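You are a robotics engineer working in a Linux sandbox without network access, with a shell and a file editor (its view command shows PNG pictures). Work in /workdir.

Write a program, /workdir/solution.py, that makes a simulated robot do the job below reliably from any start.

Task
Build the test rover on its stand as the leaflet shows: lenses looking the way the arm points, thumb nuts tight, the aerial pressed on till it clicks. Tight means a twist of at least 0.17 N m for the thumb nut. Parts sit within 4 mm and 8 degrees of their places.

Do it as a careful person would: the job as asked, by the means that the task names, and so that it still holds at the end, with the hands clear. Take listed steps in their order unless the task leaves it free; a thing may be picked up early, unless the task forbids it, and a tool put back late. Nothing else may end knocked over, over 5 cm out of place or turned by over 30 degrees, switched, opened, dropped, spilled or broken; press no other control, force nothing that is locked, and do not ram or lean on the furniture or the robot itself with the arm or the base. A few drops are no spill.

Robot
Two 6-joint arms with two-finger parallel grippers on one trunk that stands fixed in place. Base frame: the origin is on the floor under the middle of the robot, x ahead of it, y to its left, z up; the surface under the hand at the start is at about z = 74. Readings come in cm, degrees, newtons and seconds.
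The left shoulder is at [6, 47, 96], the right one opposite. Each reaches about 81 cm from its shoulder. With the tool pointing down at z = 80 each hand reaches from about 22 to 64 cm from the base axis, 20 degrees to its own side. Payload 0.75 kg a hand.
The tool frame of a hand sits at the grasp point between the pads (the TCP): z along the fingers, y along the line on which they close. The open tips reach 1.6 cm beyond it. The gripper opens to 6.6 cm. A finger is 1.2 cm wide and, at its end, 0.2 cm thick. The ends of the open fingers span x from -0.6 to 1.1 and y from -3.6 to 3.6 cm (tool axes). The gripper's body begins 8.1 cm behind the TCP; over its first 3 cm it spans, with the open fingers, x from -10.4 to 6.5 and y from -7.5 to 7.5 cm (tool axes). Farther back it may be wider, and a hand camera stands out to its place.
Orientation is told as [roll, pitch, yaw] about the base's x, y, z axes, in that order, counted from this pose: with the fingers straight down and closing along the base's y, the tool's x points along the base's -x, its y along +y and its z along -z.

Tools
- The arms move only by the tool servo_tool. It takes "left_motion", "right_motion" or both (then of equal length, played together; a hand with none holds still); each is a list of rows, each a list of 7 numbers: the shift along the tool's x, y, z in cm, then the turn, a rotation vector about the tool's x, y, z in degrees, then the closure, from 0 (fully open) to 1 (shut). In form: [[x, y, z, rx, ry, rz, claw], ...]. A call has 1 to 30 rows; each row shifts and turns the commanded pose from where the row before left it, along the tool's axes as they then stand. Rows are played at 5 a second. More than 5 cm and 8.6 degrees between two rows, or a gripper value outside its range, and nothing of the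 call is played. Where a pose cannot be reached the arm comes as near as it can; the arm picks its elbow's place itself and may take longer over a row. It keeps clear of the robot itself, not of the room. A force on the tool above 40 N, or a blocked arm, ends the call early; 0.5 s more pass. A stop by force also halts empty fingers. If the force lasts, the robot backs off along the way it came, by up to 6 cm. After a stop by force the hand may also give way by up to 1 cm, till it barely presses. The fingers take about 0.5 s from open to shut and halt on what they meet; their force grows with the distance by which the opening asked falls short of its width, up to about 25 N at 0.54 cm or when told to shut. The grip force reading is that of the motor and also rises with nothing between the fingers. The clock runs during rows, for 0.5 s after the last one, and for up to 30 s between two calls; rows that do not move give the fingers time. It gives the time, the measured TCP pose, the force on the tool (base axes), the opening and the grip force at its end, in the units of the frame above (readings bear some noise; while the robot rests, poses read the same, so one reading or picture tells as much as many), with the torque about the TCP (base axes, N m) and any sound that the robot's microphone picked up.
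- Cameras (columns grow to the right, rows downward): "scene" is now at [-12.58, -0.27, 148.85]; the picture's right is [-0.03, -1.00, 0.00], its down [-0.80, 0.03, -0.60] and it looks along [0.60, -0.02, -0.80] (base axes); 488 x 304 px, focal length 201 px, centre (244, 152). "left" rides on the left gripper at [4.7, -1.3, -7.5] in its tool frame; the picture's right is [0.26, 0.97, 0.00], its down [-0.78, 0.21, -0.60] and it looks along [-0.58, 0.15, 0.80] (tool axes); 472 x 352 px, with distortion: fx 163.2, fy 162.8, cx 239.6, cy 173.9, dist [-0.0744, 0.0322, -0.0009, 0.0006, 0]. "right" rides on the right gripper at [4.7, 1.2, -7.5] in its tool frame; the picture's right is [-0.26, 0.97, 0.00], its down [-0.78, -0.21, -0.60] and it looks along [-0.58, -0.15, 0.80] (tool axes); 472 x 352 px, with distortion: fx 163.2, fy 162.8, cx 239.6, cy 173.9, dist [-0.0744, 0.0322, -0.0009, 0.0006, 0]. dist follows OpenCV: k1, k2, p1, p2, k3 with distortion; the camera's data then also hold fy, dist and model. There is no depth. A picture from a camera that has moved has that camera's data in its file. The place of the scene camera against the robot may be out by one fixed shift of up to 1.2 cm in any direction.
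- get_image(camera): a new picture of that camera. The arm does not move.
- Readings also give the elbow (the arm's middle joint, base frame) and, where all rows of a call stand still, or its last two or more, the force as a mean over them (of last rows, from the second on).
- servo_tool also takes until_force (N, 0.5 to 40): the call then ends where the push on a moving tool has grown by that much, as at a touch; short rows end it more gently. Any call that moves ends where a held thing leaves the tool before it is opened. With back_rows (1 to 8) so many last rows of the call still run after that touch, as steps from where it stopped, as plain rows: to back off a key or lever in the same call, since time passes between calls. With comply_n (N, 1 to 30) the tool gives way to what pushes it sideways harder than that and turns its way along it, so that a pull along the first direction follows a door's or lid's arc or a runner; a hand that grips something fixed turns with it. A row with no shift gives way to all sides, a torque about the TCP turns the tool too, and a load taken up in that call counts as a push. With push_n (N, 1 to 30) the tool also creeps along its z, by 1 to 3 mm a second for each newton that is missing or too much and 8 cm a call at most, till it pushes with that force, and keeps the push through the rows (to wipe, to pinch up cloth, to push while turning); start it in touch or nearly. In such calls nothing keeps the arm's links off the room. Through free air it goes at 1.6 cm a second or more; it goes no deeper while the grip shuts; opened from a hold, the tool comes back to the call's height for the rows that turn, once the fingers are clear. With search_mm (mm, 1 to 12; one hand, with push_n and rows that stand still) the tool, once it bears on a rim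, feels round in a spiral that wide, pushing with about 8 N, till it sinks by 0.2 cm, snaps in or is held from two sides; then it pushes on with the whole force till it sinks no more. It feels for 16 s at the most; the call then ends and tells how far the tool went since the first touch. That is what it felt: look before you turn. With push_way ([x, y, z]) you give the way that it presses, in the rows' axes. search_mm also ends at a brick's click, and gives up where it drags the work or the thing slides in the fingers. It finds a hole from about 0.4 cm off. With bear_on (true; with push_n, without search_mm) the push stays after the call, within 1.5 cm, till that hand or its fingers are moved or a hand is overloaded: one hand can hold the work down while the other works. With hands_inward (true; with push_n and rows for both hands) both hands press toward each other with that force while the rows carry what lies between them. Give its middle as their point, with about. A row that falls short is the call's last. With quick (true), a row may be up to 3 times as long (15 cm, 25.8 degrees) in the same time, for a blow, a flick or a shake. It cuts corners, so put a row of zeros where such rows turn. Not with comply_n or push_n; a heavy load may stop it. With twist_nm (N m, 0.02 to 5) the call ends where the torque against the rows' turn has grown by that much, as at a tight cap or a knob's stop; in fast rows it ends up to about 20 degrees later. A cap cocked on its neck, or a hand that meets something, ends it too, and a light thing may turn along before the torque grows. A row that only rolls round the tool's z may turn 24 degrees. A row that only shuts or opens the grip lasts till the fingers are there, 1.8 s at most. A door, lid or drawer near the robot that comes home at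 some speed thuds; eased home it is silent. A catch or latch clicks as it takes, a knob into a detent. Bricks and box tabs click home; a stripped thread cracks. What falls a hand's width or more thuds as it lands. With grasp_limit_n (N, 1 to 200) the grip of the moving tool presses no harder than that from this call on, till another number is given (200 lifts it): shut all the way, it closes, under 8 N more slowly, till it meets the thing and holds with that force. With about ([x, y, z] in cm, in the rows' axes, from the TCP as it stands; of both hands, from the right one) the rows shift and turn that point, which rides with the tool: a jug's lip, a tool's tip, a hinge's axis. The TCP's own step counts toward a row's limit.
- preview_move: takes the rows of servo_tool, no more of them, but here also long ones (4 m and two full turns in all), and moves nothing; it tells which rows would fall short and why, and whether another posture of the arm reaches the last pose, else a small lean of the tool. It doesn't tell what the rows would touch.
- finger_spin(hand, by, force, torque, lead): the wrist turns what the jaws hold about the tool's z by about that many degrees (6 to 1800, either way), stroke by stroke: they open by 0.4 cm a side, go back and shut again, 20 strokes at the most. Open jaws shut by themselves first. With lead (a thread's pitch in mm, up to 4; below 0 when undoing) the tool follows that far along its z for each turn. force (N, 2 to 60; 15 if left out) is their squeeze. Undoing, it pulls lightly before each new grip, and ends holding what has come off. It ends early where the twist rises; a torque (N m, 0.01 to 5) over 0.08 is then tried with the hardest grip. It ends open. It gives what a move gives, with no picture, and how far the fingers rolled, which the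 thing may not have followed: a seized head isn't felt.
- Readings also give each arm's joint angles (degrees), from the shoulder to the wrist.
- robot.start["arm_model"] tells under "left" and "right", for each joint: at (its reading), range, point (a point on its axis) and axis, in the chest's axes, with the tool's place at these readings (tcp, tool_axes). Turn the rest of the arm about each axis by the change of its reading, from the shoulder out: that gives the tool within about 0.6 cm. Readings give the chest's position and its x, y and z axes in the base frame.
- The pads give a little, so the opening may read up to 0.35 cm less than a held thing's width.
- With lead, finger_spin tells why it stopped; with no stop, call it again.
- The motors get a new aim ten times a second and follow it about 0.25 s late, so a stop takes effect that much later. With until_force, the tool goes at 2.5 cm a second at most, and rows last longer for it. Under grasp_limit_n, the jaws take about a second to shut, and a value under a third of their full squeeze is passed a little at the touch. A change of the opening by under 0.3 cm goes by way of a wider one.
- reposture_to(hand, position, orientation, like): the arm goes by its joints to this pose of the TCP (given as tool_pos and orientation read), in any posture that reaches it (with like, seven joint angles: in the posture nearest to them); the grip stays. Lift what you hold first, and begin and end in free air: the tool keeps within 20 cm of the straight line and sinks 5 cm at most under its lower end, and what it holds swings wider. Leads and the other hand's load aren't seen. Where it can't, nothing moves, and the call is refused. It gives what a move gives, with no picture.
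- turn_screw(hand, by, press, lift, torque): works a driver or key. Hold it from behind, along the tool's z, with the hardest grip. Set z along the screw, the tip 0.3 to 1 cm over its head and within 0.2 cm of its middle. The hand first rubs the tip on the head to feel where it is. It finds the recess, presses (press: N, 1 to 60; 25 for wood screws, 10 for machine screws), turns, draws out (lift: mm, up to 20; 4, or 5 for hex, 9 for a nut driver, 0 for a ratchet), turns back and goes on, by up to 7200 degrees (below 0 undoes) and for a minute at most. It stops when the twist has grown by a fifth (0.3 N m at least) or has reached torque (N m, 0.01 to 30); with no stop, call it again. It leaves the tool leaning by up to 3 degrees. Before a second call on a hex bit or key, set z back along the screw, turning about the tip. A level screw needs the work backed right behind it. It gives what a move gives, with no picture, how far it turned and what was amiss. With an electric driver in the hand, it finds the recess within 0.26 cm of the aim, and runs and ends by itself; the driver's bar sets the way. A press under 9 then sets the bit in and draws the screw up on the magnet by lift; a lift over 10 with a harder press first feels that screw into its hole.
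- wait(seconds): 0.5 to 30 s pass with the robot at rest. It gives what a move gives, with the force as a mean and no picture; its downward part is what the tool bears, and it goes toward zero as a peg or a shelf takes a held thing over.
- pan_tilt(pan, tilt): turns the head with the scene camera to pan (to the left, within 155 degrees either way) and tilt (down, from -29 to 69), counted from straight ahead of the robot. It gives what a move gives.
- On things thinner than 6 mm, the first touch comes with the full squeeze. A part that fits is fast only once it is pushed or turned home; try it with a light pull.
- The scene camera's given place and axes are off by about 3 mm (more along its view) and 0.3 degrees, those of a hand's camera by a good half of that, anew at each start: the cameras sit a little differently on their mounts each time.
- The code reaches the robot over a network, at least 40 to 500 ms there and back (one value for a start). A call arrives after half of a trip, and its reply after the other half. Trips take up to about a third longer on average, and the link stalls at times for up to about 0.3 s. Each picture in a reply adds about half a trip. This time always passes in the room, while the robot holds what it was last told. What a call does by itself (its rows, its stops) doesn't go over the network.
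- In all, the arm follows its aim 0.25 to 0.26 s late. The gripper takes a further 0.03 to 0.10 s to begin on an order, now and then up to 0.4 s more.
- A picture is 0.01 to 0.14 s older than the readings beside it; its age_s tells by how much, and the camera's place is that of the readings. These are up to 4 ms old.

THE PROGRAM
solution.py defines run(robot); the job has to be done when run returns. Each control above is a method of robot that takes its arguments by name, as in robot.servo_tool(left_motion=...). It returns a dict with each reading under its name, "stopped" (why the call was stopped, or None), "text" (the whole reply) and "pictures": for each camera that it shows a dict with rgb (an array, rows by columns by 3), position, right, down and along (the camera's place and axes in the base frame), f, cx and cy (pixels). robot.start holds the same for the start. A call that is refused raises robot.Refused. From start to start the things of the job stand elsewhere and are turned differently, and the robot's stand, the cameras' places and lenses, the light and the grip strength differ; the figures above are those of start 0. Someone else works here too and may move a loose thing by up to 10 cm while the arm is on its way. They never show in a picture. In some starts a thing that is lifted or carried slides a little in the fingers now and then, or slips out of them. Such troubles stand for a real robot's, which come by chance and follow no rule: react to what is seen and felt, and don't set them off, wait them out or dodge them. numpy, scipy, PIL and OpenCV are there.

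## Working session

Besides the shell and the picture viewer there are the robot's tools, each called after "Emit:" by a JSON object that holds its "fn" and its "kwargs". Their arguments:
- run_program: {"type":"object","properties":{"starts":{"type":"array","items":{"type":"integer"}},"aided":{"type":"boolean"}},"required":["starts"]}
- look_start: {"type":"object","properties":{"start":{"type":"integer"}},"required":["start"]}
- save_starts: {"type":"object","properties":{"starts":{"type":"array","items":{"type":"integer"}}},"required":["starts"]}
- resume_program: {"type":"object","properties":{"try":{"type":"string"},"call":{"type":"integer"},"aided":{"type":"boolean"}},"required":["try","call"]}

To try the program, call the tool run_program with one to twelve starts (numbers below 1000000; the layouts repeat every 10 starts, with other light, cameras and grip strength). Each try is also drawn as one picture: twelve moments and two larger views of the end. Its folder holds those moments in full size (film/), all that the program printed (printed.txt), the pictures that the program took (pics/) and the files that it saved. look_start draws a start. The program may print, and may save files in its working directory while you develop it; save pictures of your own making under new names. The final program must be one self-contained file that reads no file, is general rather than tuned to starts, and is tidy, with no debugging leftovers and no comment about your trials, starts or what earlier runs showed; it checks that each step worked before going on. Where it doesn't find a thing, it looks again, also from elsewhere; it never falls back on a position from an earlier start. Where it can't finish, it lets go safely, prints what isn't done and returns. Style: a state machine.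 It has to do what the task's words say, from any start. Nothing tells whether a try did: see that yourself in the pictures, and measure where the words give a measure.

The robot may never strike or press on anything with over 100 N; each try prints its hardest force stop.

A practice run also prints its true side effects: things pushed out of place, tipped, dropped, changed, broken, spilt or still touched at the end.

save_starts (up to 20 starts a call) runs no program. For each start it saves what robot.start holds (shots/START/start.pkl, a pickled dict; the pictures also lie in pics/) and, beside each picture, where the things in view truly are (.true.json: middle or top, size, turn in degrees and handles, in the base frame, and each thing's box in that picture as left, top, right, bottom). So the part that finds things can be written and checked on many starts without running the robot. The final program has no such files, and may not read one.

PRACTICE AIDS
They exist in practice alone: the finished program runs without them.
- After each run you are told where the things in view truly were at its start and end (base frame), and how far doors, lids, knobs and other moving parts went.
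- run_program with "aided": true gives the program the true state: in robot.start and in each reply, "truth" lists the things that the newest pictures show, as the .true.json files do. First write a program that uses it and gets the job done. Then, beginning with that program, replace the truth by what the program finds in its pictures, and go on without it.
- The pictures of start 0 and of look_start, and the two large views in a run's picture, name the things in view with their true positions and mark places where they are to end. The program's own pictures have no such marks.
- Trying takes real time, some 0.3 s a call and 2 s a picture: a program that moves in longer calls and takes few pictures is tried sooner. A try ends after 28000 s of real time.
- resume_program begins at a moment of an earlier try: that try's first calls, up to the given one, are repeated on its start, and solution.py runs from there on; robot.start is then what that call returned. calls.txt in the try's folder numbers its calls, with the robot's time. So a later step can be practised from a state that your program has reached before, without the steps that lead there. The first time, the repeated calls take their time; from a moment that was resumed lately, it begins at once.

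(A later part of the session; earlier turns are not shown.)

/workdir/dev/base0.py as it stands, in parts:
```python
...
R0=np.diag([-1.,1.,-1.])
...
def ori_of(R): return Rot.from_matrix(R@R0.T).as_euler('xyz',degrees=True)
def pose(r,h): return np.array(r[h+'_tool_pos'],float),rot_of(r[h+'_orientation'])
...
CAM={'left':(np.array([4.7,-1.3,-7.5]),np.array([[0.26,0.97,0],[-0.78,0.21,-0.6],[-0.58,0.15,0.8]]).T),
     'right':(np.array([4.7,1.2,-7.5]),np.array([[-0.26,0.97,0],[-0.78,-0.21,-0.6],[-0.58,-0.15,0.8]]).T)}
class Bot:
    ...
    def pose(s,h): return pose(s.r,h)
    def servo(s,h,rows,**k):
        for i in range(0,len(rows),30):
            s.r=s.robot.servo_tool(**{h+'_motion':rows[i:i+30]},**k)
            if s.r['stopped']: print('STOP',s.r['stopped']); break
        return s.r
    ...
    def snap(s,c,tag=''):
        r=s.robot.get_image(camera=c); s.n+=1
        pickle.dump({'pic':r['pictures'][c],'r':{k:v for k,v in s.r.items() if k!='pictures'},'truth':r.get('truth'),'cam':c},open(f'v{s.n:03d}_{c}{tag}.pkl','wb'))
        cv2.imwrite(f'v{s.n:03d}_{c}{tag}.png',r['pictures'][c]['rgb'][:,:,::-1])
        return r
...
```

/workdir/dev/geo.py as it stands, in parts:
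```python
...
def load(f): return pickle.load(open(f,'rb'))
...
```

View /workdir/tmp/a.png

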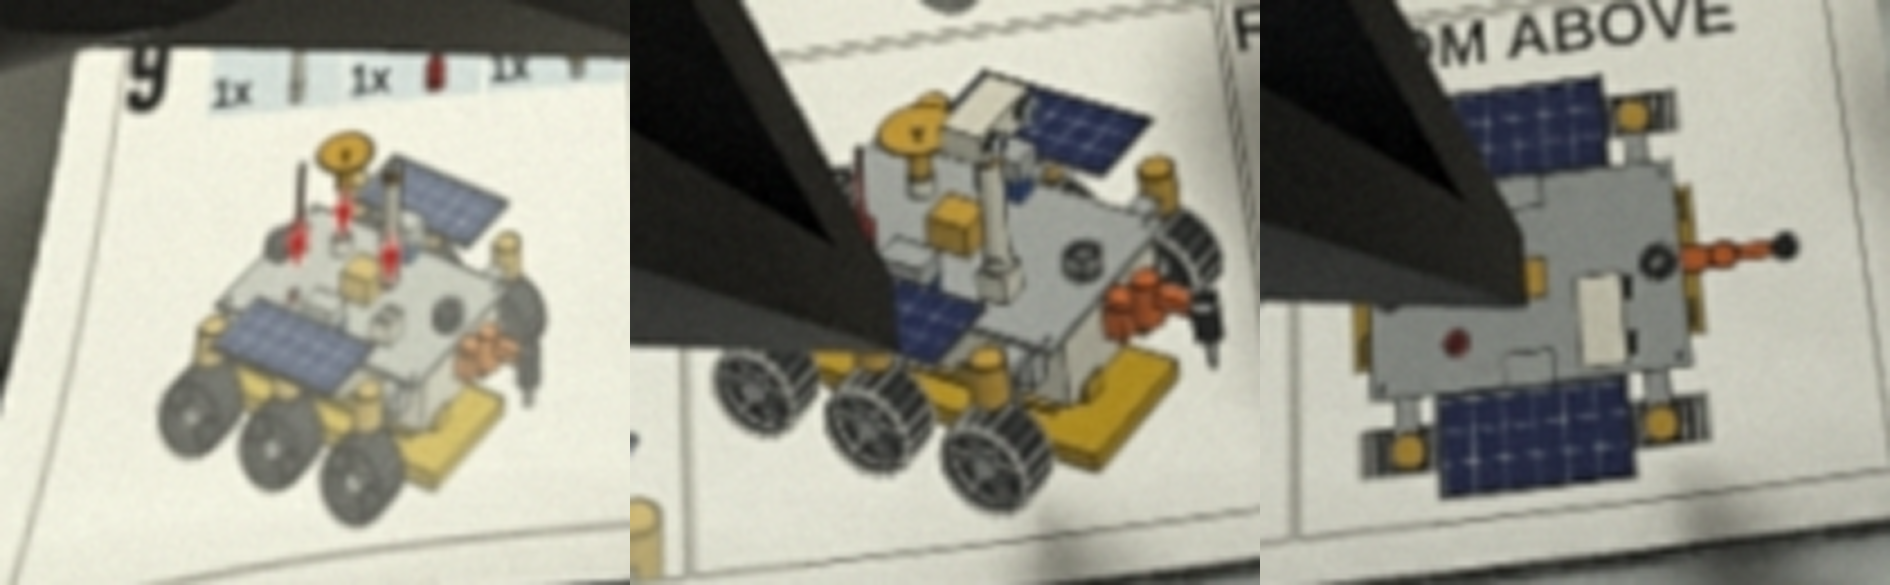

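View /workdir/runs/005_start0/film.png

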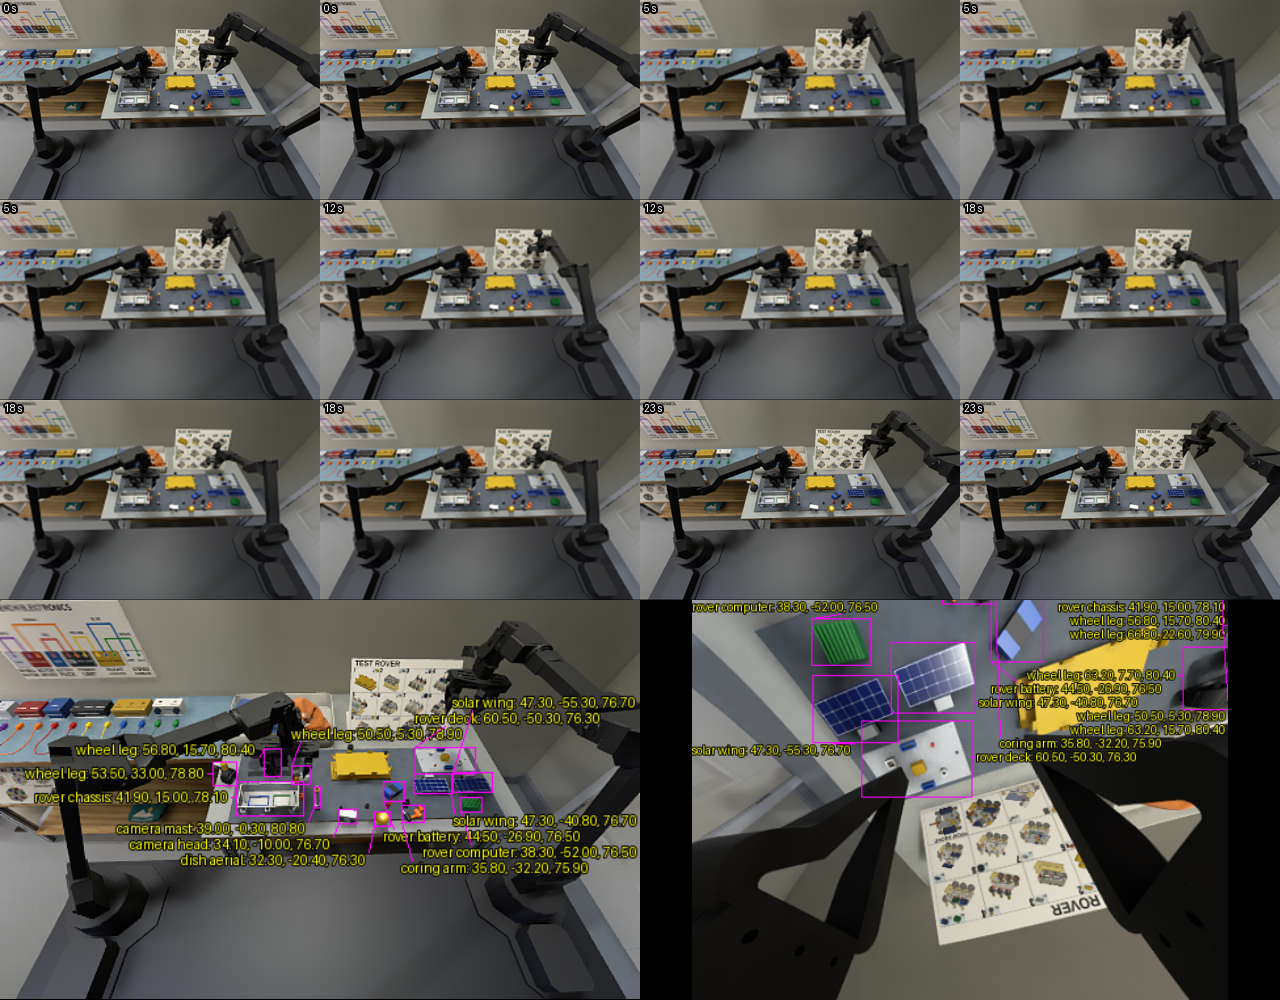

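```bash
cd /workdir; cat >> dev/base0.py <<'E'
SH={'left':np.array([6,47,96.]),'right':np.array([6,-47,96.])}
L1,L2,L3,A0=30.59,30.0,19.98,11.25
def rz(a):
    c,s=np.cos(np.radians(a)),np.sin(np.radians(a)); return np.array([[c,-s,0],[s,c,0],[0,0,1]])
def ry(a):
    c,s=np.cos(np.radians(a)),np.sin(np.radians(a)); return np.array([[c,0,s],[0,1,0],[-s,0,c]])
def fk(h,q):
    g=-1 if h=='left' else 1
    A=rz(g*q[0]); F=A@ry(q[1]+q[2]); R=F@rz(g*q[3])@ry(q[4])@rz(g*q[5])
    return SH[h]+A@ry(q[1]+A0)[:,2]*L1+F[:,2]*L2+R[:,2]*L3,R
def ik(h,p,R):
    g=-1 if h=='left' else 1
    w=p-R[:,2]*L3-SH[h]; d=np.linalg.norm(w)
    if d>60.2: return None
    az=np.degrees(np.arctan2(w[1],w[0])); el=np.degrees(np.arctan2(np.hypot(w[0],w[1]),w[2]))
    a=np.degrees(np.arccos((L1**2+d*d-L2**2)/(2*L1*d))); b=np.degrees(np.arccos((L2**2+d*d-L1**2)/(2*L2*d)))
    q1=el-a-A0; q2=el+b-q1
    W=(rz(az)@ry(el+b)).T@R
    q=np.array([g*az,q1,q2,g*np.degrees(np.arctan2(W[1,2],W[0,2])),np.degrees(np.arccos(W[2,2])),g*np.degrees(np.arctan2(W[2,1],-W[2,0]))])
    if q[1]>68 or q[4]>122 or q[4]<12 or abs(q[5])>170 or abs(q[3])>150 or q[2]>165: return None
    return q
HULL=np.array([[x,y,z] for x in(-.6,1.1) for y in(-3.6,3.6) for z in (1.6,)]+[[x,y,-8.1] for x in (-3,3) for y in(-7.5,7.5)]+[[-10.4,y,-8.1] for y in(-3,3)]+[[6.5,y,-6.5] for y in(-3,3)])
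def qof(r,h): return np.delete(r[h+'_joint angles'],2)
def jgo(b,h,q):
    q0=qof(b.r,h); p,R=b.pose(h); n=1
    while True:
        rows=[];pa,Ra=p,R
        for t in np.arange(1,n+1)/n:
            pb,Rb=fk(h,q0+(q-q0)*t)
            rows.append([*map(float,Ra.T@(pb-pa)),*map(float,Rot.from_matrix(Ra.T@Rb).as_rotvec(degrees=True)),b.claw[h]]);pa,Ra=pb,Rb
        a=np.array(rows)
        if np.linalg.norm(a[:,:3],axis=1).max()<3.5 and np.linalg.norm(a[:,3:6],axis=1).max()<8.2: break
        n+=1
    b.servo(h,rows)
def view(b,at,dist,az,tilt,floor=88,hands=('left','right'),tag=''):
    at=np.array(at,float); a=-(rz(az)@ry(tilt))[:,2]; eye=at-a*dist; best=None
    for h in hands:
        U,_,V=np.linalg.svd(CAM[h][1]); C=U@V@Rot.from_euler('x',18,degrees=True).as_matrix()
        for roll in range(0,360,15):
            R=rz(az)@ry(tilt+180)@rz(roll)@C.T; p=eye-R@CAM[h][0]
            if (HULL@R.T+p)[:,2].min()<floor: continue
            q=ik(h,p,R)
            if q is None: continue
            c=np.abs(q-qof(b.r,h)).max()
            if best is None or c<best[0]: best=(c,h,q)
    if best is None: print('no view',tag,az,tilt); return
    _,h,q=best; q0=qof(b.r,h)
    low=min((HULL@R.T+p)[:,2].min() for p,R in(fk(h,q0+(q-q0)*t) for t in np.linspace(0,1,20)))
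    if low<89:
        up=np.array([0,-(90-low)*1.3,0,0,0,0]); jgo(b,h,q0+up); jgo(b,h,q+up)
    jgo(b,h,q); b.r=b.robot.wait(seconds=0.5); b.snap(h,'_'+tag)
E
cat > solution.py <<'E'
import sys; sys.path.insert(0,'/workdir/dev')
from base0 import *
def run(robot):
    b=Bot(robot); t=time.time()
    for h in ('left','right'):
        p,R=fk(h,qof(b.r,h)); print(p-b.pose(h)[0],ori_of(R),b.r[h+'_orientation'])
    for i in range(12):
        b.servo('right',[[0,0.1 if i<6 else -0.1,0,0,0,0,0]]); print(b.r['right_tool_pos'],b.r['right_orientation'],b.r['right_contact_force'])
    jgo(b,'right',np.array([0,-25,100,0,100,0.]))
    L=('left',);Rr=('right',)
    for az,ti in [(0,0),(180,40),(90,45),(0,35),(270,40),(135,60),(225,55)]: view(b,[42,35,78],17,az,ti,84,L,'chassis')
    for az,ti in [(180,10),(180,45),(140,55),(100,60),(220,50)]: view(b,[58,40,81],17,az,ti,86.5,L,'rack')
    for az,ti in [(160,15),(180,55),(130,50),(220,50)]: view(b,[58.4,19.6,80],15,az,ti,86,L,'leg')
    for az,ti in [(160,5),(180,55),(120,50),(250,50)]: view(b,[32.4,15.9,75],14,az,ti,77,L,'arm')
    jgo(b,'left',np.array([0,-25,100,0,100,0.]))
    for az,ti in [(220,50),(270,55),(330,45)]: view(b,[44,16,78],16,az,ti,79,Rr,'head')
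    for az,ti in [(220,10),(180,55),(260,55)]: view(b,[58,0,78],17,az,ti,82,Rr,'stand')
    for az,ti in [(220,0),(180,60),(260,55),(120,55)]: view(b,[41,-3,77],15,az,ti,84 if ti<30 else 79,Rr,'small')
    for az,ti in [(220,0),(180,60),(260,60),(100,55),(0,40)]: view(b,[47,-28,77],15,az,ti,79.5,Rr,'wing')
    for az,ti in [(180,5),(180,45),(260,50),(120,45)]: view(b,[60.5,-30,76],15,az,ti,79.5,Rr,'deck')
    for az,ti in [(180,5),(180,50),(270,50)]: view(b,[36,-30,76],15,az,ti,79.5,Rr,'bat')
    jgo(b,'right',np.array([0,-25,100,0,100,0.]))
    b.snap('scene')
    print(time.time()-t); print(' '*1500)
E
```

```text
(no output)
```

Emit:
{"fn": "run_program", "kwargs": {"starts": [1]}}

```text
start 1: the program ran to its end; ended at 225 s after 141 calls; force stops 0; side effects: none; picture: runs/007_start1/film.png
truly, at the start (base frame, cm): rover chassis middle [42.0, 35.0, 78.1], turned -90.0 degrees; wheel leg middle [56.8, 43.7, 80.4], turned -90.0 degrees; wheel leg middle [56.8, 35.7, 80.4], turned -90.0 degrees; wheel leg middle [58.4, 19.6, 79.8], turned -154.0 degrees; wheel leg middle [63.2, 43.7, 80.4], turned 90.0 degrees; wheel leg middle [63.2, 35.7, 80.4], turned 90.0 degrees; wheel leg middle [63.2, 27.7, 80.4], turned 90.0 degrees; rover battery middle [34.1, -34.8, 76.5], turned 20.0 degrees; rover computer middle [38.5, -25.3, 76.5], turned -90.0 degrees; rover deck middle [60.5, -30.3, 76.3], turned -90.0 degrees; solar wing middle [47.3, -20.8, 76.7], turned -90.0 degrees; solar wing middle [47.3, -35.3, 76.7], turned -90.0 degrees; camera mast middle [39.0, 19.7, 80.8], turned -90.0 degrees; camera head middle [45.6, 17.0, 76.7], turned -88.0 degrees; dish aerial middle [43.7, -1.5, 77.3], turned -88.0 degrees; coring arm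 middle [32.4, 15.9, 75.0], turned 61.0 degrees
truly, at the end (base frame, cm): rover chassis middle [42.0, 35.0, 78.1], turned -90.0 degrees; wheel leg middle [56.8, 43.7, 80.4], turned -90.0 degrees; wheel leg middle [56.8, 35.7, 80.4], turned -90.0 degrees; wheel leg middle [58.4, 19.6, 79.8], turned -154.0 degrees; wheel leg middle [63.2, 43.7, 80.4], turned 90.0 degrees; wheel leg middle [63.2, 35.7, 80.4], turned 90.0 degrees; wheel leg middle [63.2, 27.7, 80.4], turned 90.0 degrees; rover battery middle [34.1, -34.8, 76.5], turned 20.0 degrees; rover computer middle [38.5, -25.3, 76.5], turned -90.0 degrees; rover deck middle [60.5, -30.3, 76.3], turned -90.0 degrees; solar wing middle [47.3, -20.8, 76.7], turned -90.0 degrees; solar wing middle [47.3, -35.3, 76.7], turned -90.0 degrees; camera mast middle [39.0, 19.7, 80.8], turned -90.0 degrees; camera head middle [45.6, 17.0, 76.7], turned -88.0 degrees; dish aerial middle [43.7, -1.5, 77.3], turned -88.0 degrees; coring arm middle [32.4, 15.9, 75.0], turned 61.0 degrees
 -2.0]
[35.06, -1.38, 98.03] [-1.1, 0.7, 0.5] [-6.8, -11.5, -3.6]
[35.1, -1.35, 97.98] [-1.1, 0.8, 0.5] [-6.9, -12.7, -4.1]
[35.14, -1.29, 98.02] [-1.1, 0.8, 0.5] [-7.1, -11.4, -3.1]
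[35.17, -1.24, 97.97] [-1.1, 0.8, 0.5] [-5.8, -11.6, -4.0]
[35.26, -1.07, 98.04] [-1.1, 0.8, 0.4] [-7.7, -11.9, -3.7]
[35.3, -1.0, 98.0] [-0.9, 0.6, 0.4] [3.8, 5.1, 2.3]
[35.26, -1.01, 97.84] [-1.1, 0.7, 0.4] [4.5, 6.8, 3.4]
[35.21, -1.09, 97.46] [-1.4, 0.9, 0.4] [6.0, 8.9, 3.2]
[35.17, -1.17, 97.16] [-1.6, 1.1, 0.4] [7.3, 11.8, 3.5]
[35.16, -1.18, 97.0] [-1.7, 1.2, 0.4] [7.6, 13.2, 3.1]
[35.1, -1.3, 96.98] [-1.8, 1.2, 0.4] [8.0, 13.2, 2.0]
no view chassis 180 40
no view chassis 90 45
no view chassis 0 35
no view chassis 270 40
no view chassis 135 60
no view chassis 225 55
no view rack 180 45
no view rack 140 55
no view rack 100 60
no view rack 220 50
no view leg 160 15
no view leg 180 55
no view leg 130 50
no view leg 220 50
no view head 330 45
no view small 220 0
no view small 120 55
145.39029359817505
```

```bash
cd /workdir; head -3 runs/007_start1/printed.txt; ls runs/007_start1/*.png | xargs -n1 basename | tr '\n' ' '; cat > dev/mont.py <<'E'
import sys,cv2,numpy as np,os
# mont.py out cols scale files...
cols=int(sys.argv[2]); s=float(sys.argv[3]); ims=[]
for f in sys.argv[4:]:
    im=cv2.resize(cv2.imread(f),None,fx=s,fy=s,interpolation=cv2.INTER_CUBIC)
    cv2.putText(im,os.path.basename(f)[:-4],(5,18),0,0.55,(0,255,255),1); ims.append(im)
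H=max(i.shape[0] for i in ims);W=max(i.shape[1] for i in ims)
ims=[cv2.copyMakeBorder(i,0,H-i.shape[0],0,W-i.shape[1],0) for i in ims]
while len(ims)%cols: ims.append(np.zeros_like(ims[0]))
cv2.imwrite(sys.argv[1],np.vstack([np.hstack(ims[i:i+cols]) for i in range(0,len(ims),cols)]))
E
python3 dev/mont.py tmp/a.png 3 1.4 runs/007_start1/v00[1-9]*.png
```

```text
[ 0.00107159 -0.04775032 -0.02600938] [ 0.43761039  1.0140818  -0.20857455] [0.5, 0.9, -0.2]
[-0.01530393  0.02104051  0.03533179] [-1.17420811  0.76244128  0.49218695] [-1.2, 0.7, 0.5]
[35.01, -1.45, 97.77] [-1.2, 0.8, 0.5] [-3.7, -6.4, -2.0]
film.png v001_left_chassis.png v002_left_rack.png v003_left_arm.png v004_left_arm.png v005_left_arm.png v006_left_arm.png v007_right_head.png v008_right_head.png v009_right_stand.png v010_right_stand.png v011_right_stand.png v012_right_small.png v013_right_small.png v014_right_wing.png v015_right_wing.png v016_right_wing.png v017_right_wing.png v018_right_wing.png v019_right_deck.png v020_right_deck.png v021_right_deck.png v022_right_deck.png v023_right_bat.png v024_right_bat.png v025_right_bat.png v026_scene.png 
```

View /workdir/tmp/a.png

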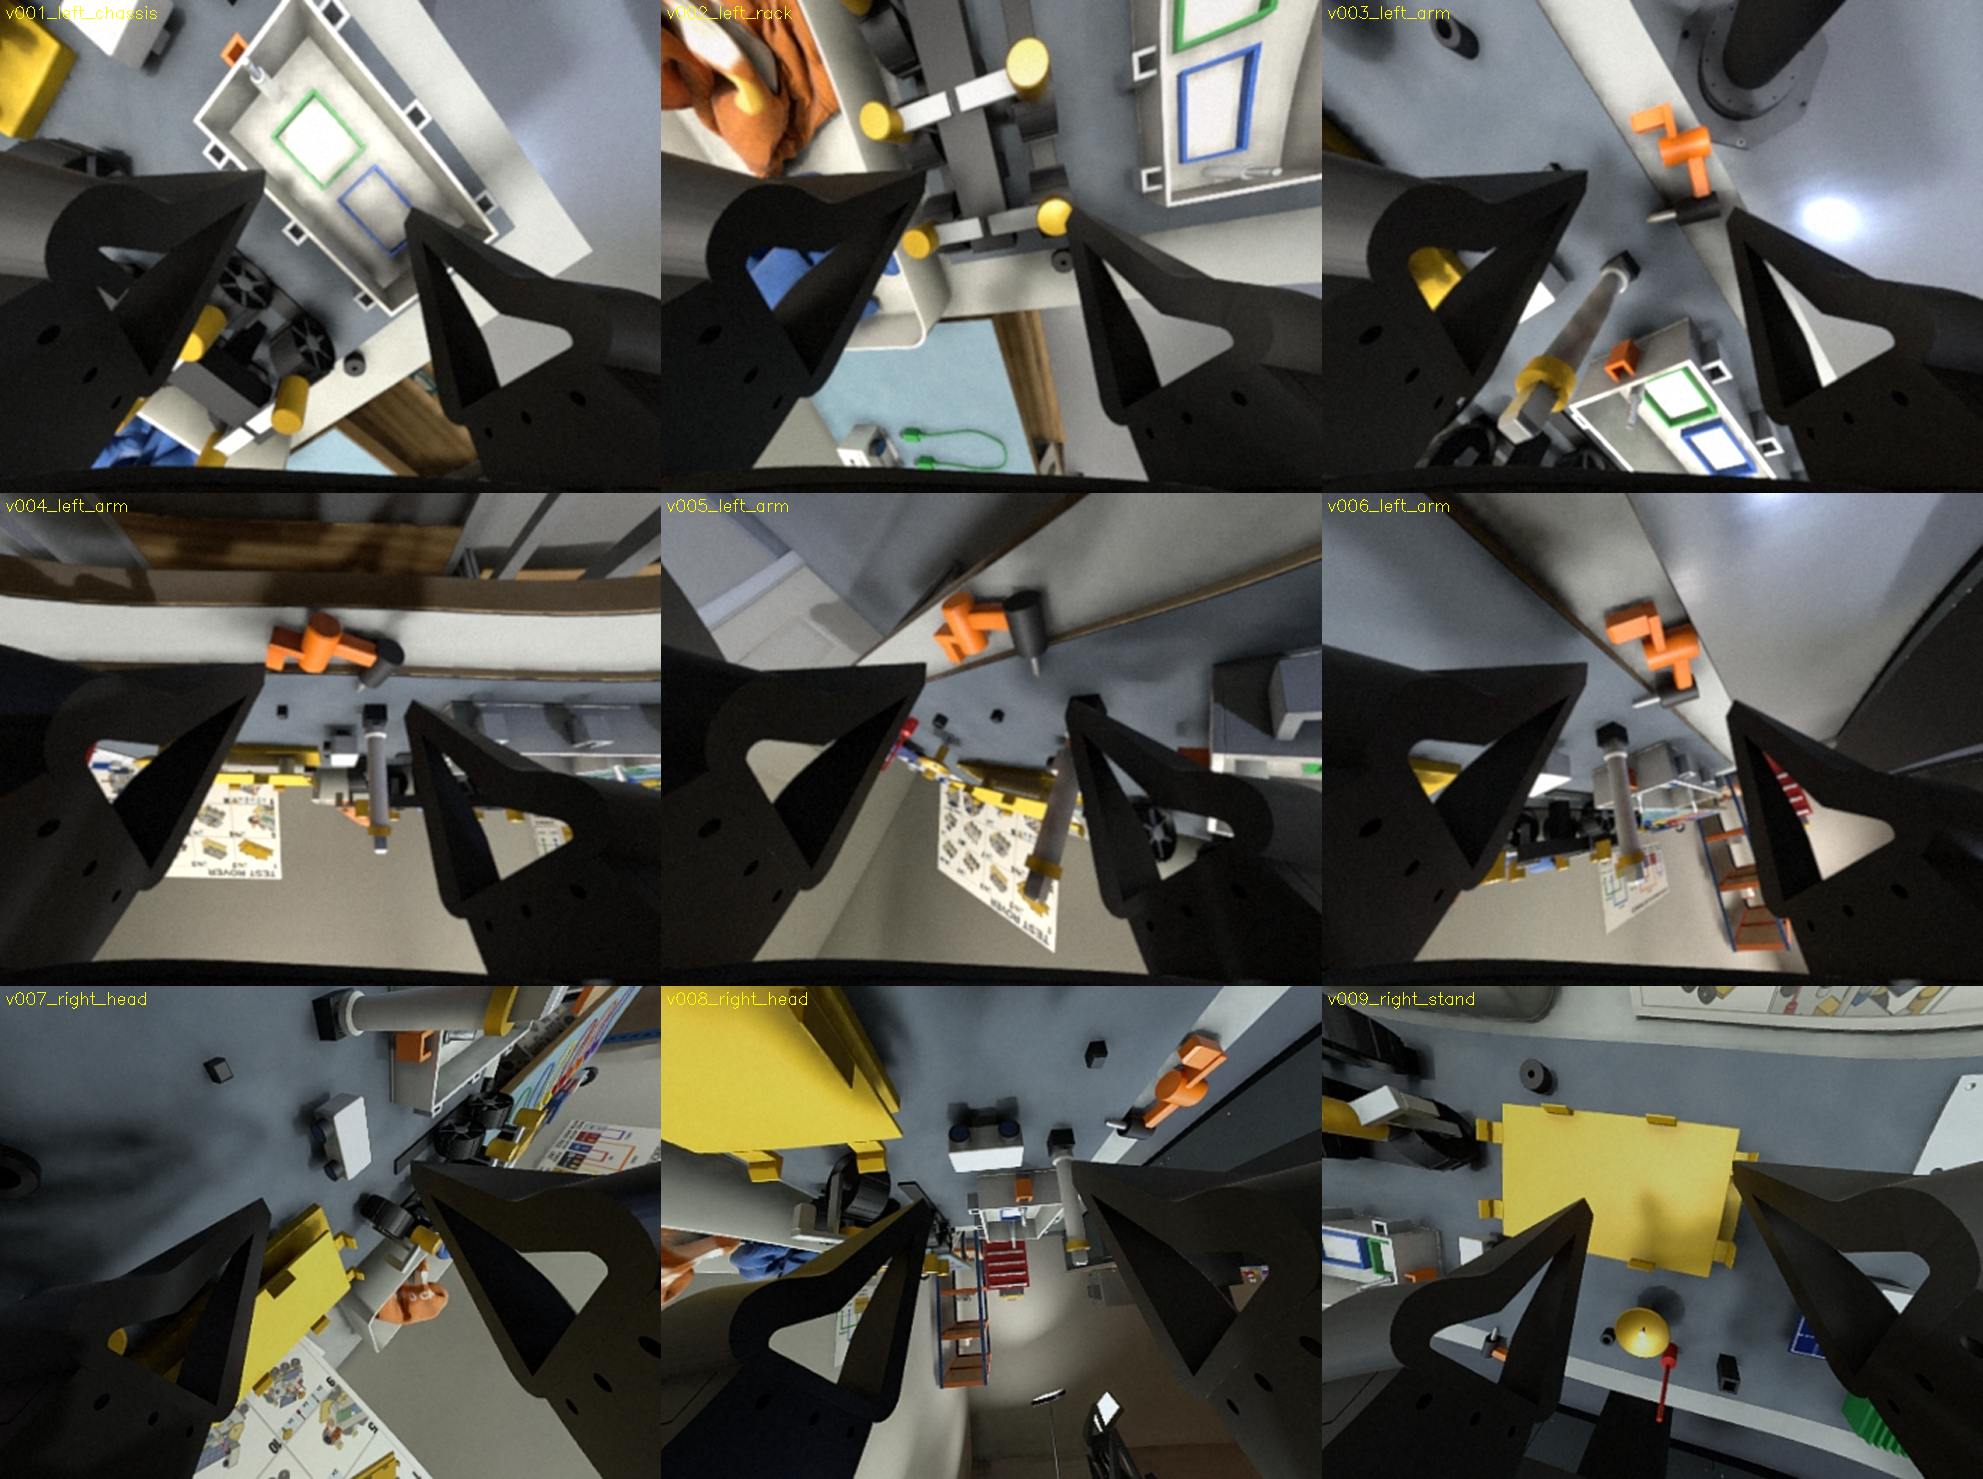

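```bash
cd /workdir; python3 dev/mont.py tmp/a.png 3 1.4 runs/007_start1/v01[0235789]*.png runs/007_start1/v02[04]*.png
```

```text
(no output)
```

View /workdir/tmp/a.png

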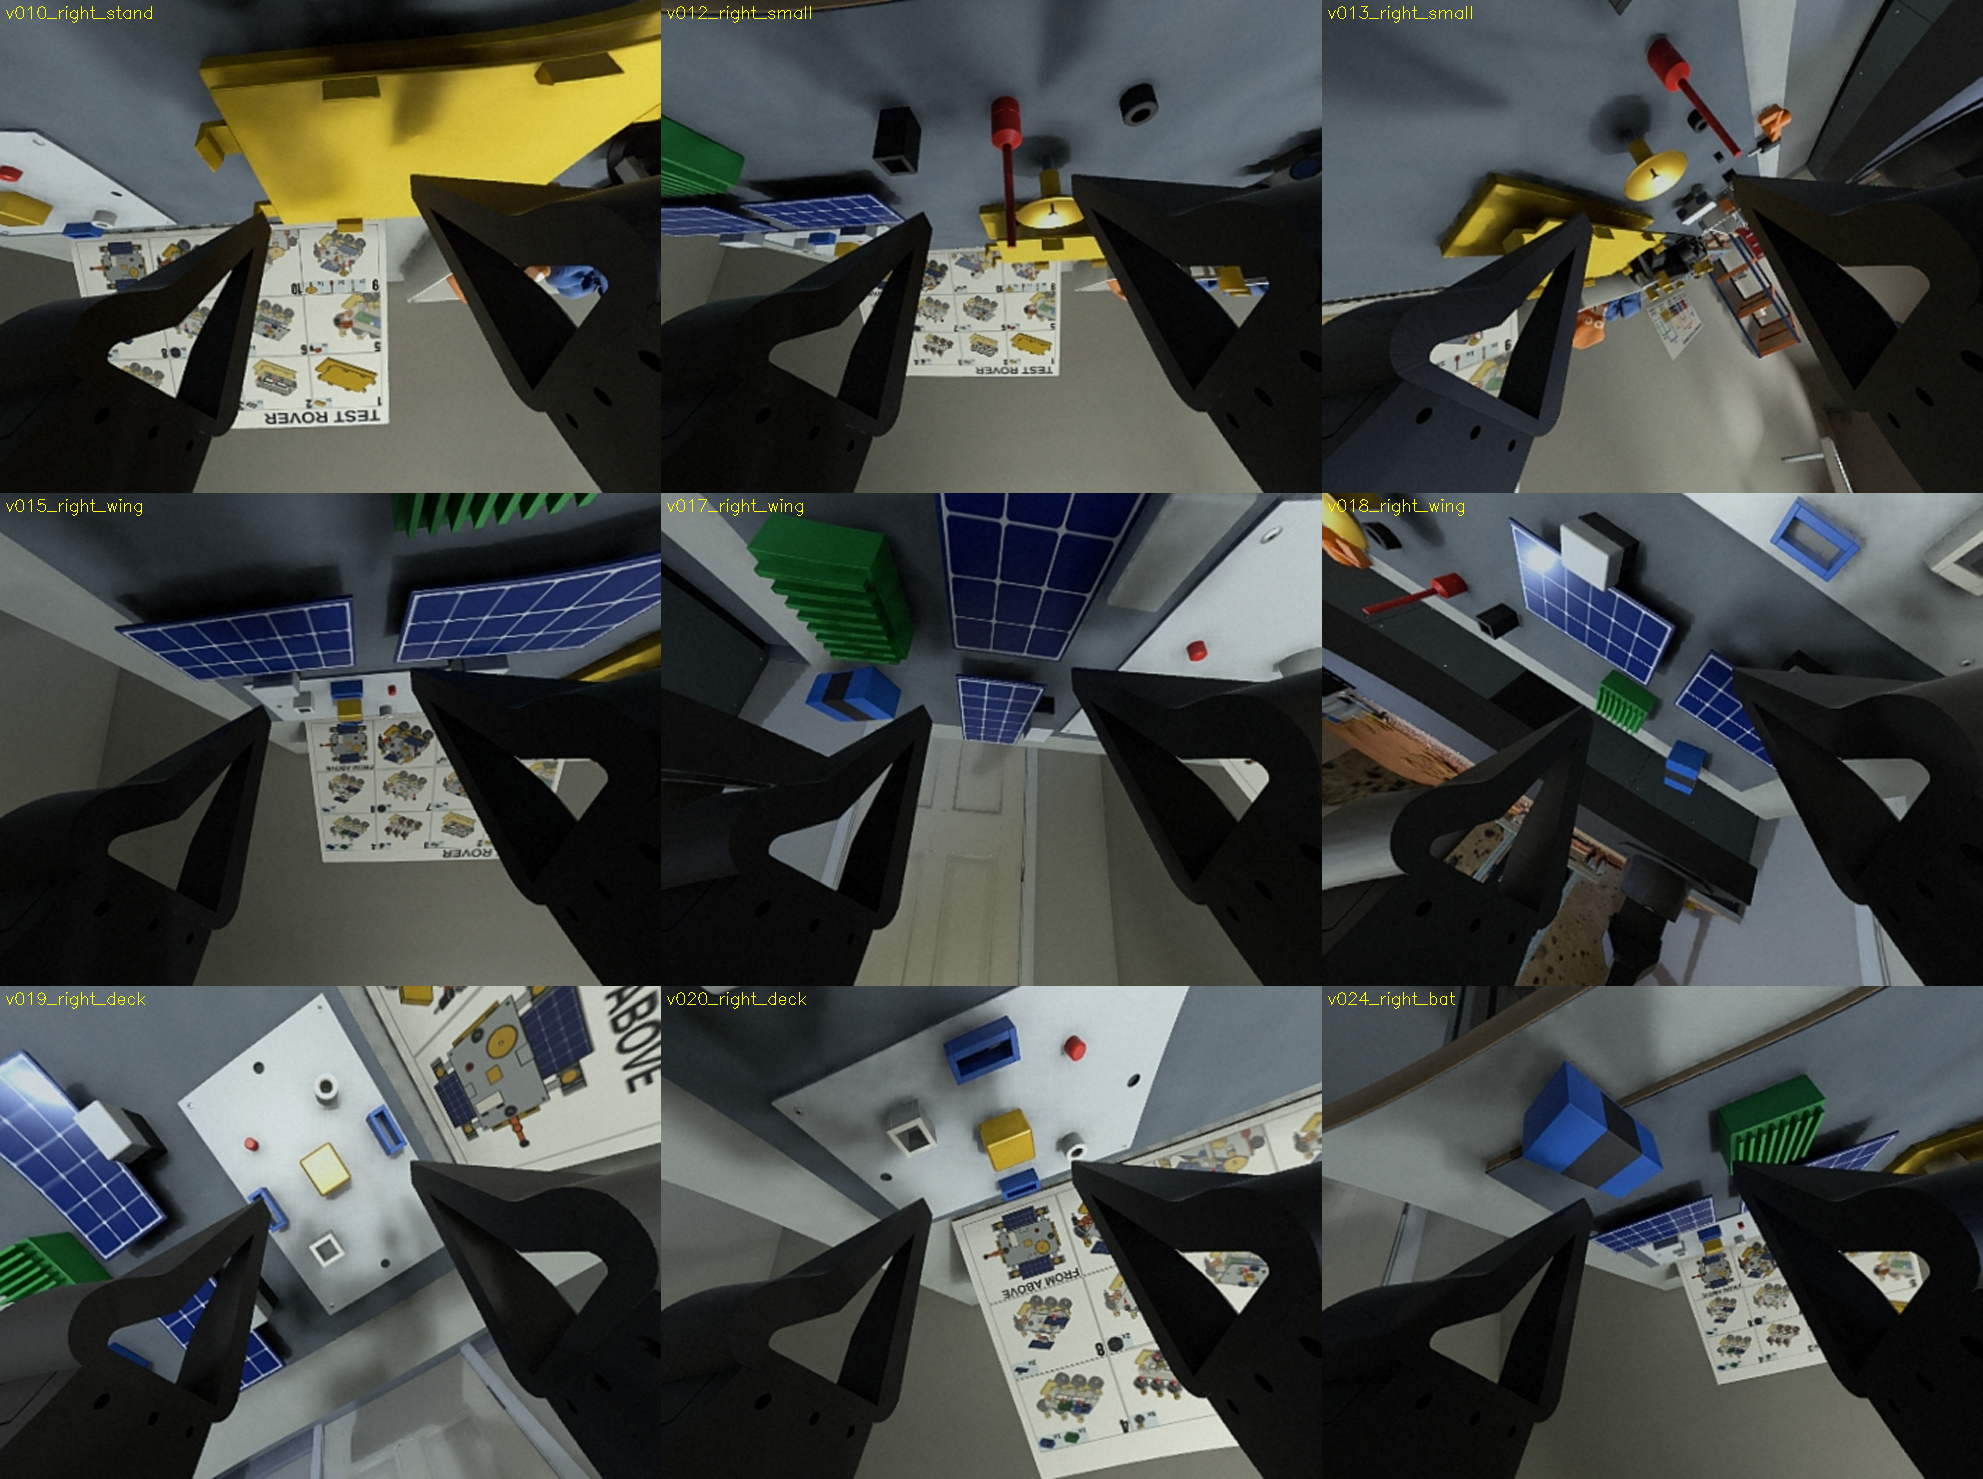

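Emit:
{"fn": "save_starts", "kwargs": {"starts": [23,33,43,53,63,73,28,38,48,58,68,78]}}

```text
shots/23: start.pkl, pics/000_scene.true.json, pics/000_right.true.json, pics/000_left.true.json
shots/33: start.pkl, pics/000_scene.true.json, pics/000_right.true.json, pics/000_left.true.json
shots/43: start.pkl, pics/000_scene.true.json, pics/000_right.true.json, pics/000_left.true.json
shots/53: start.pkl, pics/000_scene.true.json, pics/000_right.true.json, pics/000_left.true.json
shots/63: start.pkl, pics/000_scene.true.json, pics/000_right.true.json, pics/000_left.true.json
shots/73: start.pkl, pics/000_scene.true.json, pics/000_right.true.json, pics/000_left.true.json
shots/28: start.pkl, pics/000_scene.true.json, pics/000_right.true.json, pics/000_left.true.json
shots/38: start.pkl, pics/000_scene.true.json, pics/000_right.true.json, pics/000_left.true.json
shots/48: start.pkl, pics/000_scene.true.json, pics/000_right.true.json, pics/000_left.true.json
shots/58: start.pkl, pics/000_scene.true.json, pics/000_right.true.json, pics/000_left.true.json
shots/68: start.pkl, pics/000_scene.true.json, pics/000_right.true.json, pics/000_left.true.json
shots/78: start.pkl, pics/000_scene.true.json, pics/000_right.true.json, pics/000_left.true.json
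```

```bash
cd /workdir; python3 - <<'E'
import pickle,glob,cv2,numpy as np
for s in sorted(int(x.split('/')[1]) for x in glob.glob('shots/*')):
    d=pickle.load(open(f'shots/{s}/start.pkl','rb')); o=[]
    for c in('scene','left','right'):
        p=d['pictures'][c]; g=p['rgb'].mean(2).astype(np.float32)
        G=lambda a:np.hypot(cv2.Sobel(a,-1,1,0),cv2.Sobel(a,-1,0,1))
        a=G(g);b=G(cv2.GaussianBlur(g,(0,0),1.5))
        n=np.median(np.abs(g-cv2.GaussianBlur(g,(0,0),1.5)))
        o.append(f"{c} f={p['f']:.0f} sh={np.percentile(a,99)/np.percentile(b,99):.2f} n={n:.1f} m={g.mean():.0f}")
    print(s,' | '.join(o),d['head pan, tilt'],d['chest position'])
E
```

```text
0 scene f=201 sh=2.42 n=1.9 m=79 | left f=163 sh=1.71 n=1.2 m=96 | right f=163 sh=1.82 n=1.2 m=107 [-1.8, 53.0] [-0.02, -0.01, 96.01]
1 scene f=220 sh=2.37 n=2.0 m=93 | left f=163 sh=1.61 n=1.5 m=107 | right f=163 sh=2.10 n=1.2 m=76 [-5.6, 58.1] [-0.0, -0.01, 96.0]
2 scene f=207 sh=2.36 n=0.9 m=106 | left f=163 sh=1.73 n=1.1 m=110 | right f=163 sh=1.92 n=1.2 m=117 [-1.9, 56.3] [-0.01, 0.01, 96.0]
3 scene f=247 sh=2.53 n=1.6 m=96 | left f=163 sh=1.61 n=1.1 m=107 | right f=163 sh=1.60 n=1.3 m=99 [1.1, 44.8] [0.01, -0.01, 96.0]
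4 scene f=226 sh=2.44 n=1.5 m=79 | left f=163 sh=1.88 n=0.9 m=93 | right f=163 sh=1.67 n=0.9 m=91 [-15.4, 52.1] [0.01, -0.0, 96.01]
5 scene f=210 sh=1.95 n=0.9 m=103 | left f=163 sh=1.58 n=1.5 m=100 | right f=163 sh=1.78 n=1.1 m=96 [-16.3, 43.0] [-0.01, 0.01, 96.0]
6 scene f=196 sh=2.12 n=2.0 m=88 | left f=163 sh=2.05 n=1.3 m=108 | right f=163 sh=1.67 n=1.0 m=84 [-0.7, 54.0] [0.0, 0.01, 95.99]
7 scene f=203 sh=2.60 n=0.7 m=62 | left f=163 sh=1.95 n=1.8 m=91 | right f=163 sh=1.85 n=0.7 m=75 [-4.2, 42.8] [-0.03, -0.0, 95.99]
8 scene f=231 sh=2.62 n=1.1 m=77 | left f=163 sh=2.12 n=1.1 m=103 | right f=163 sh=1.74 n=1.9 m=77 [-0.8, 53.3] [0.01, -0.02, 95.99]
9 scene f=246 sh=2.56 n=1.5 m=80 | left f=163 sh=1.81 n=1.2 m=98 | right f=163 sh=1.84 n=1.5 m=93 [-6.1, 55.2] [0.01, -0.01, 96.02]
10 scene f=212 sh=2.10 n=2.2 m=91 | left f=163 sh=1.71 n=1.0 m=101 | right f=163 sh=1.79 n=1.5 m=90 [0.8, 51.5] [0.01, -0.02, 95.99]
11 scene f=199 sh=2.28 n=1.2 m=86 | left f=163 sh=1.79 n=1.2 m=100 | right f=163 sh=1.96 n=1.4 m=87 [12.1, 55.4] [0.0, 0.0, 96.0]
12 scene f=225 sh=2.58 n=1.3 m=84 | left f=163 sh=1.62 n=1.2 m=99 | right f=163 sh=2.14 n=1.7 m=87 [-10.6, 59.7] [-0.01, 0.0, 96.0]
13 scene f=232 sh=2.46 n=2.0 m=88 | left f=163 sh=1.77 n=1.1 m=88 | right f=163 sh=1.85 n=2.1 m=92 [-3.5, 52.8] [-0.01, 0.0, 96.0]
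14 scene f=196 sh=2.48 n=1.4 m=97 | left f=163 sh=1.77 n=0.8 m=104 | right f=163 sh=1.75 n=0.8 m=91 [-18.6, 55.5] [0.01, 0.0, 96.01]
15 scene f=182 sh=2.52 n=1.7 m=99 | left f=163 sh=1.73 n=1.6 m=100 | right f=163 sh=1.92 n=0.9 m=96 [-8.9, 42.7] [-0.0, 0.0, 96.0]
16 scene f=223 sh=2.15 n=1.1 m=91 | left f=163 sh=1.63 n=0.9 m=107 | right f=163 sh=2.10 n=1.6 m=94 [2.7, 53.0] [-0.01, 0.01, 96.01]
17 scene f=234 sh=2.03 n=1.2 m=99 | left f=163 sh=1.76 n=1.7 m=108 | right f=163 sh=2.06 n=1.9 m=106 [-5.6, 46.6] [-0.0, -0.02, 96.01]
18 scene f=204 sh=2.15 n=1.5 m=109 | left f=163 sh=2.09 n=1.6 m=99 | right f=163 sh=1.61 n=1.0 m=97 [-0.3, 59.7] [-0.01, 0.0, 96.0]
19 scene f=238 sh=2.52 n=1.0 m=92 | left f=163 sh=1.86 n=1.8 m=91 | right f=163 sh=1.90 n=1.4 m=91 [-5.8, 53.3] [0.0, 0.03, 96.0]
23 scene f=240 sh=2.42 n=0.9 m=85 | left f=163 sh=1.87 n=1.8 m=94 | right f=163 sh=1.86 n=1.3 m=94 [-4.2, 56.3] [-0.0, 0.0, 96.01]
28 scene f=197 sh=2.37 n=2.2 m=98 | left f=163 sh=1.57 n=1.4 m=109 | right f=163 sh=2.10 n=1.6 m=107 [12.0, 57.6] [-0.0, 0.01, 95.99]
33 scene f=188 sh=2.00 n=1.3 m=100 | left f=163 sh=1.97 n=1.9 m=93 | right f=163 sh=2.04 n=1.9 m=99 [7.9, 56.6] [-0.0, 0.01, 96.0]
38 scene f=239 sh=2.14 n=1.2 m=105 | left f=163 sh=1.62 n=0.9 m=112 | right f=163 sh=1.95 n=1.7 m=110 [-6.5, 48.8] [-0.02, -0.01, 95.99]
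43 scene f=187 sh=2.28 n=2.4 m=121 | left f=163 sh=1.85 n=1.7 m=97 | right f=163 sh=2.24 n=1.9 m=100 [0.5, 61.2] [0.0, 0.0, 96.01]
48 scene f=213 sh=2.67 n=1.8 m=81 | left f=163 sh=1.81 n=0.9 m=93 | right f=163 sh=1.91 n=0.8 m=82 [2.3, 52.1] [-0.0, -0.0, 95.99]
53 scene f=214 sh=2.34 n=1.7 m=90 | left f=163 sh=1.89 n=1.6 m=106 | right f=163 sh=1.67 n=1.1 m=116 [5.1, 52.0] [0.0, 0.0, 96.0]
58 scene f=181 sh=2.24 n=1.0 m=109 | left f=163 sh=1.98 n=1.0 m=110 | right f=163 sh=2.17 n=0.9 m=91 [-7.9, 52.2] [-0.0, -0.01, 95.99]
63 scene f=226 sh=2.51 n=1.2 m=85 | left f=163 sh=1.91 n=0.7 m=88 | right f=163 sh=1.66 n=0.9 m=96 [2.3, 52.3] [0.01, 0.01, 96.02]
68 scene f=192 sh=2.01 n=2.0 m=122 | left f=163 sh=1.94 n=1.0 m=102 | right f=163 sh=1.70 n=1.0 m=97 [-10.0, 52.0] [-0.02, -0.01, 96.0]
73 scene f=225 sh=2.06 n=1.4 m=89 | left f=163 sh=1.56 n=1.5 m=88 | right f=163 sh=1.82 n=1.2 m=95 [-5.0, 59.3] [-0.02, 0.0, 96.0]
78 scene f=190 sh=2.07 n=0.7 m=97 | left f=163 sh=1.57 n=1.7 m=93 | right f=163 sh=2.04 n=1.8 m=89 [1.8, 45.2] [-0.02, 0.01, 96.0]
1020 scene f=199 sh=2.10 n=0.9 m=100 | left f=163 sh=1.80 n=1.1 m=138 | right f=163 sh=2.22 n=1.9 m=112 [-15.0, 50.5] [-0.01, 0.0, 96.01]
54321 scene f=240 sh=2.61 n=1.9 m=92 | left f=163 sh=1.66 n=0.7 m=109 | right f=163 sh=1.68 n=1.7 m=95 [-6.6, 52.6] [0.01, -0.0, 96.0]
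```

```bash
cd /workdir; cat >> dev/base0.py <<'E'
def grid(x,y,z,st=1.5):
    f=lambda a:np.linspace(a[0],a[1],max(2,int((a[1]-a[0])/st)+1))
    return np.array(np.meshgrid(f(x),f(y),f(z))).reshape(3,-1).T
GP=np.vstack([grid((-.6,1.1),(3.3,4),(-2,1.6)),grid((-.6,1.1),(-4,-3.3),(-2,1.6)),grid((-2.5,3),(3,6.5),(-8,-2)),grid((-2.5,3),(-6.5,-3),(-8,-2)),grid((-4,4),(-7.5,7.5),(-11,-8.1),2.5),grid((-10.4,6.5),(-3,3),(-11,-7),2.5)])
def obstacles(truth):
    d=[t for t in truth if t['name']=='rover deck'][0]['centre']; ox,oy=d[0]-60.5,d[1]+50.3; B=[]
    for t in truth:
        s=t['size'] if t['tilt']<20 else [10,10]
        B.append((t['centre'][0],t['centre'][1],s[0]/2,s[1]/2,t['yaw'],t['foot_top_z'][1]))
    B+=[(58+ox,-20+oy,7.5,12.5,0,81),(60+ox,15.7+oy,7,12,0,84),(39+ox,-23.3+oy,1.5,1.5,0,85),(90+ox,10+oy,20,25,0,88),(92+ox,-36+oy,15,25,0,100),(70,0,45,100,0,75.5)]
    return B
def clear(B,p,R):
    P=GP@R.T+p; m=99
    for x,y,a,b,yaw,top in B:
        Q=(P-[x,y,top])@rz(yaw); Q[:,:2]=np.abs(Q[:,:2])-[a,b]
        m=min(m,np.linalg.norm(np.maximum(Q,0),axis=1).min())
    return m
def survey(b,B,h,at,n,tag,dist=(8,13),seed=0):
    rng=np.random.default_rng(seed); at=np.array(at,float); U,_,V=np.linalg.svd(CAM[h][1]); C=U@V; cand=[]
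    for i in range(6000):
        a=rng.uniform(0,360); R=rz(a)@ry(rng.uniform(0,60))@rz(rng.uniform(0,360))@R0
        d=R@C@np.array([rng.uniform(-.3,.3),rng.uniform(-.6,-.3),1]); d/=np.linalg.norm(d); L=rng.uniform(*dist)
        p=at-d*L-R@CAM[h][0]; q=ik(h,p,R)
        if q is not None and d[2]<0 and clear(B,p,R)>2.2: cand.append((d,q,L))
        if len(cand)>150: break
    print(tag,len(cand)); ch=[]
    for i in range(min(n,len(cand))):
        ch.append(max(cand,key=lambda c:min([np.linalg.norm(c[0]-e[0]) for e in ch]+[1])-0.04*c[2]))
    ch.sort(key=lambda c:c[1][5])
    for d,q,L in ch:
        q0=qof(b.r,h)
        for lift in (0,5,10,15,20,30):
            up=np.array([0,-lift,0,0,0,0]); W=[q0,q0+up,q+up,q] if lift else [q0,q]
            if min(clear(B,*fk(h,u+(v-u)*t)) for u,v in zip(W,W[1:]) for t in np.linspace(0.1,1,25))>1.3: break
        else: print('skip'); continue
        for w in W[1:]: jgo(b,h,w)
        b.r=b.robot.wait(seconds=0.5); b.snap(h,'_'+tag)
def park(b,h):
    q=qof(b.r,h); q[1]-=20; jgo(b,h,q); jgo(b,h,np.array([0,-25,100,0,100,0.]))
E
cat > solution.py <<'E'
import sys; sys.path.insert(0,'/workdir/dev')
from base0 import *
def run(robot):
    b=Bot(robot); t=time.time(); T=robot.start['truth']; B=obstacles(T)
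    f=lambda n:[x for x in T if n in x['name']]
    three=f('head')[0]['centre'][0]>35
    park(b,'right')
    legs=[x for x in f('leg') if x['centre'][2]<80.2]
    for l in legs: survey(b,B,'left',l['centre'],6,'leg',(9,14))
    if three:
        survey(b,B,'left',[53,24,79],5,'rack',(9,16)); survey(b,B,'left',[53,38,80],3,'rack',(9,16))
    else:
        survey(b,B,'left',[37,22,79],5,'chassis'); survey(b,B,'left',[32,30,79],4,'chassis'); survey(b,B,'left',[37,38,79],4,'chassis')
        survey(b,B,'left',[34,14.7,82],3,'mast')
    park(b,'left')
    if three:
        survey(b,B,'right',f('arm')[0]['centre'],6,'arm',(7,12));survey(b,B,'right',f('head')[0]['centre'],5,'head',(7,12))
        survey(b,B,'right',[53,-14,77],5,'stand',(10,15)); survey(b,B,'right',f('battery')[0]['centre'],3,'bat',(7,12))
    else:
        survey(b,B,'right',f('dish')[0]['centre'],5,'dish',(7,12));survey(b,B,'right',f('computer')[0]['centre'],3,'comp',(7,12))
        survey(b,B,'right',[45,-40,77],6,'wing',(7,12)); survey(b,B,'right',[55.5,-35,76],4,'deck',(8,13))
    park(b,'right')
    b.snap('scene')
    if three:
        p=np.array([30,-3,105.])
        jgo(b,'left',ik('left',np.array([30,9,100.]),rz(-90)@ry(-45)@R0))
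        for ro in (0,90,160,-90):
            jgo(b,'right',ik('right',np.array([30,-8,98.]),rz(58-ro)@R0)); b.r=robot.wait(seconds=.5); b.snap('left','_grip'); b.snap('scene')
        for c in (0.25,0.5,0.75,0.9,1):
            b.servo('right',[[0,0,0,0,0,0,c]]*3); print(c,b.r['right_gripper_width'],b.r['right_grasp_force']); b.snap('right','_claw')
        b.snap('left','_grip')
    print(time.time()-t); print(' '*1500)
E
```

```text
(no output)
```

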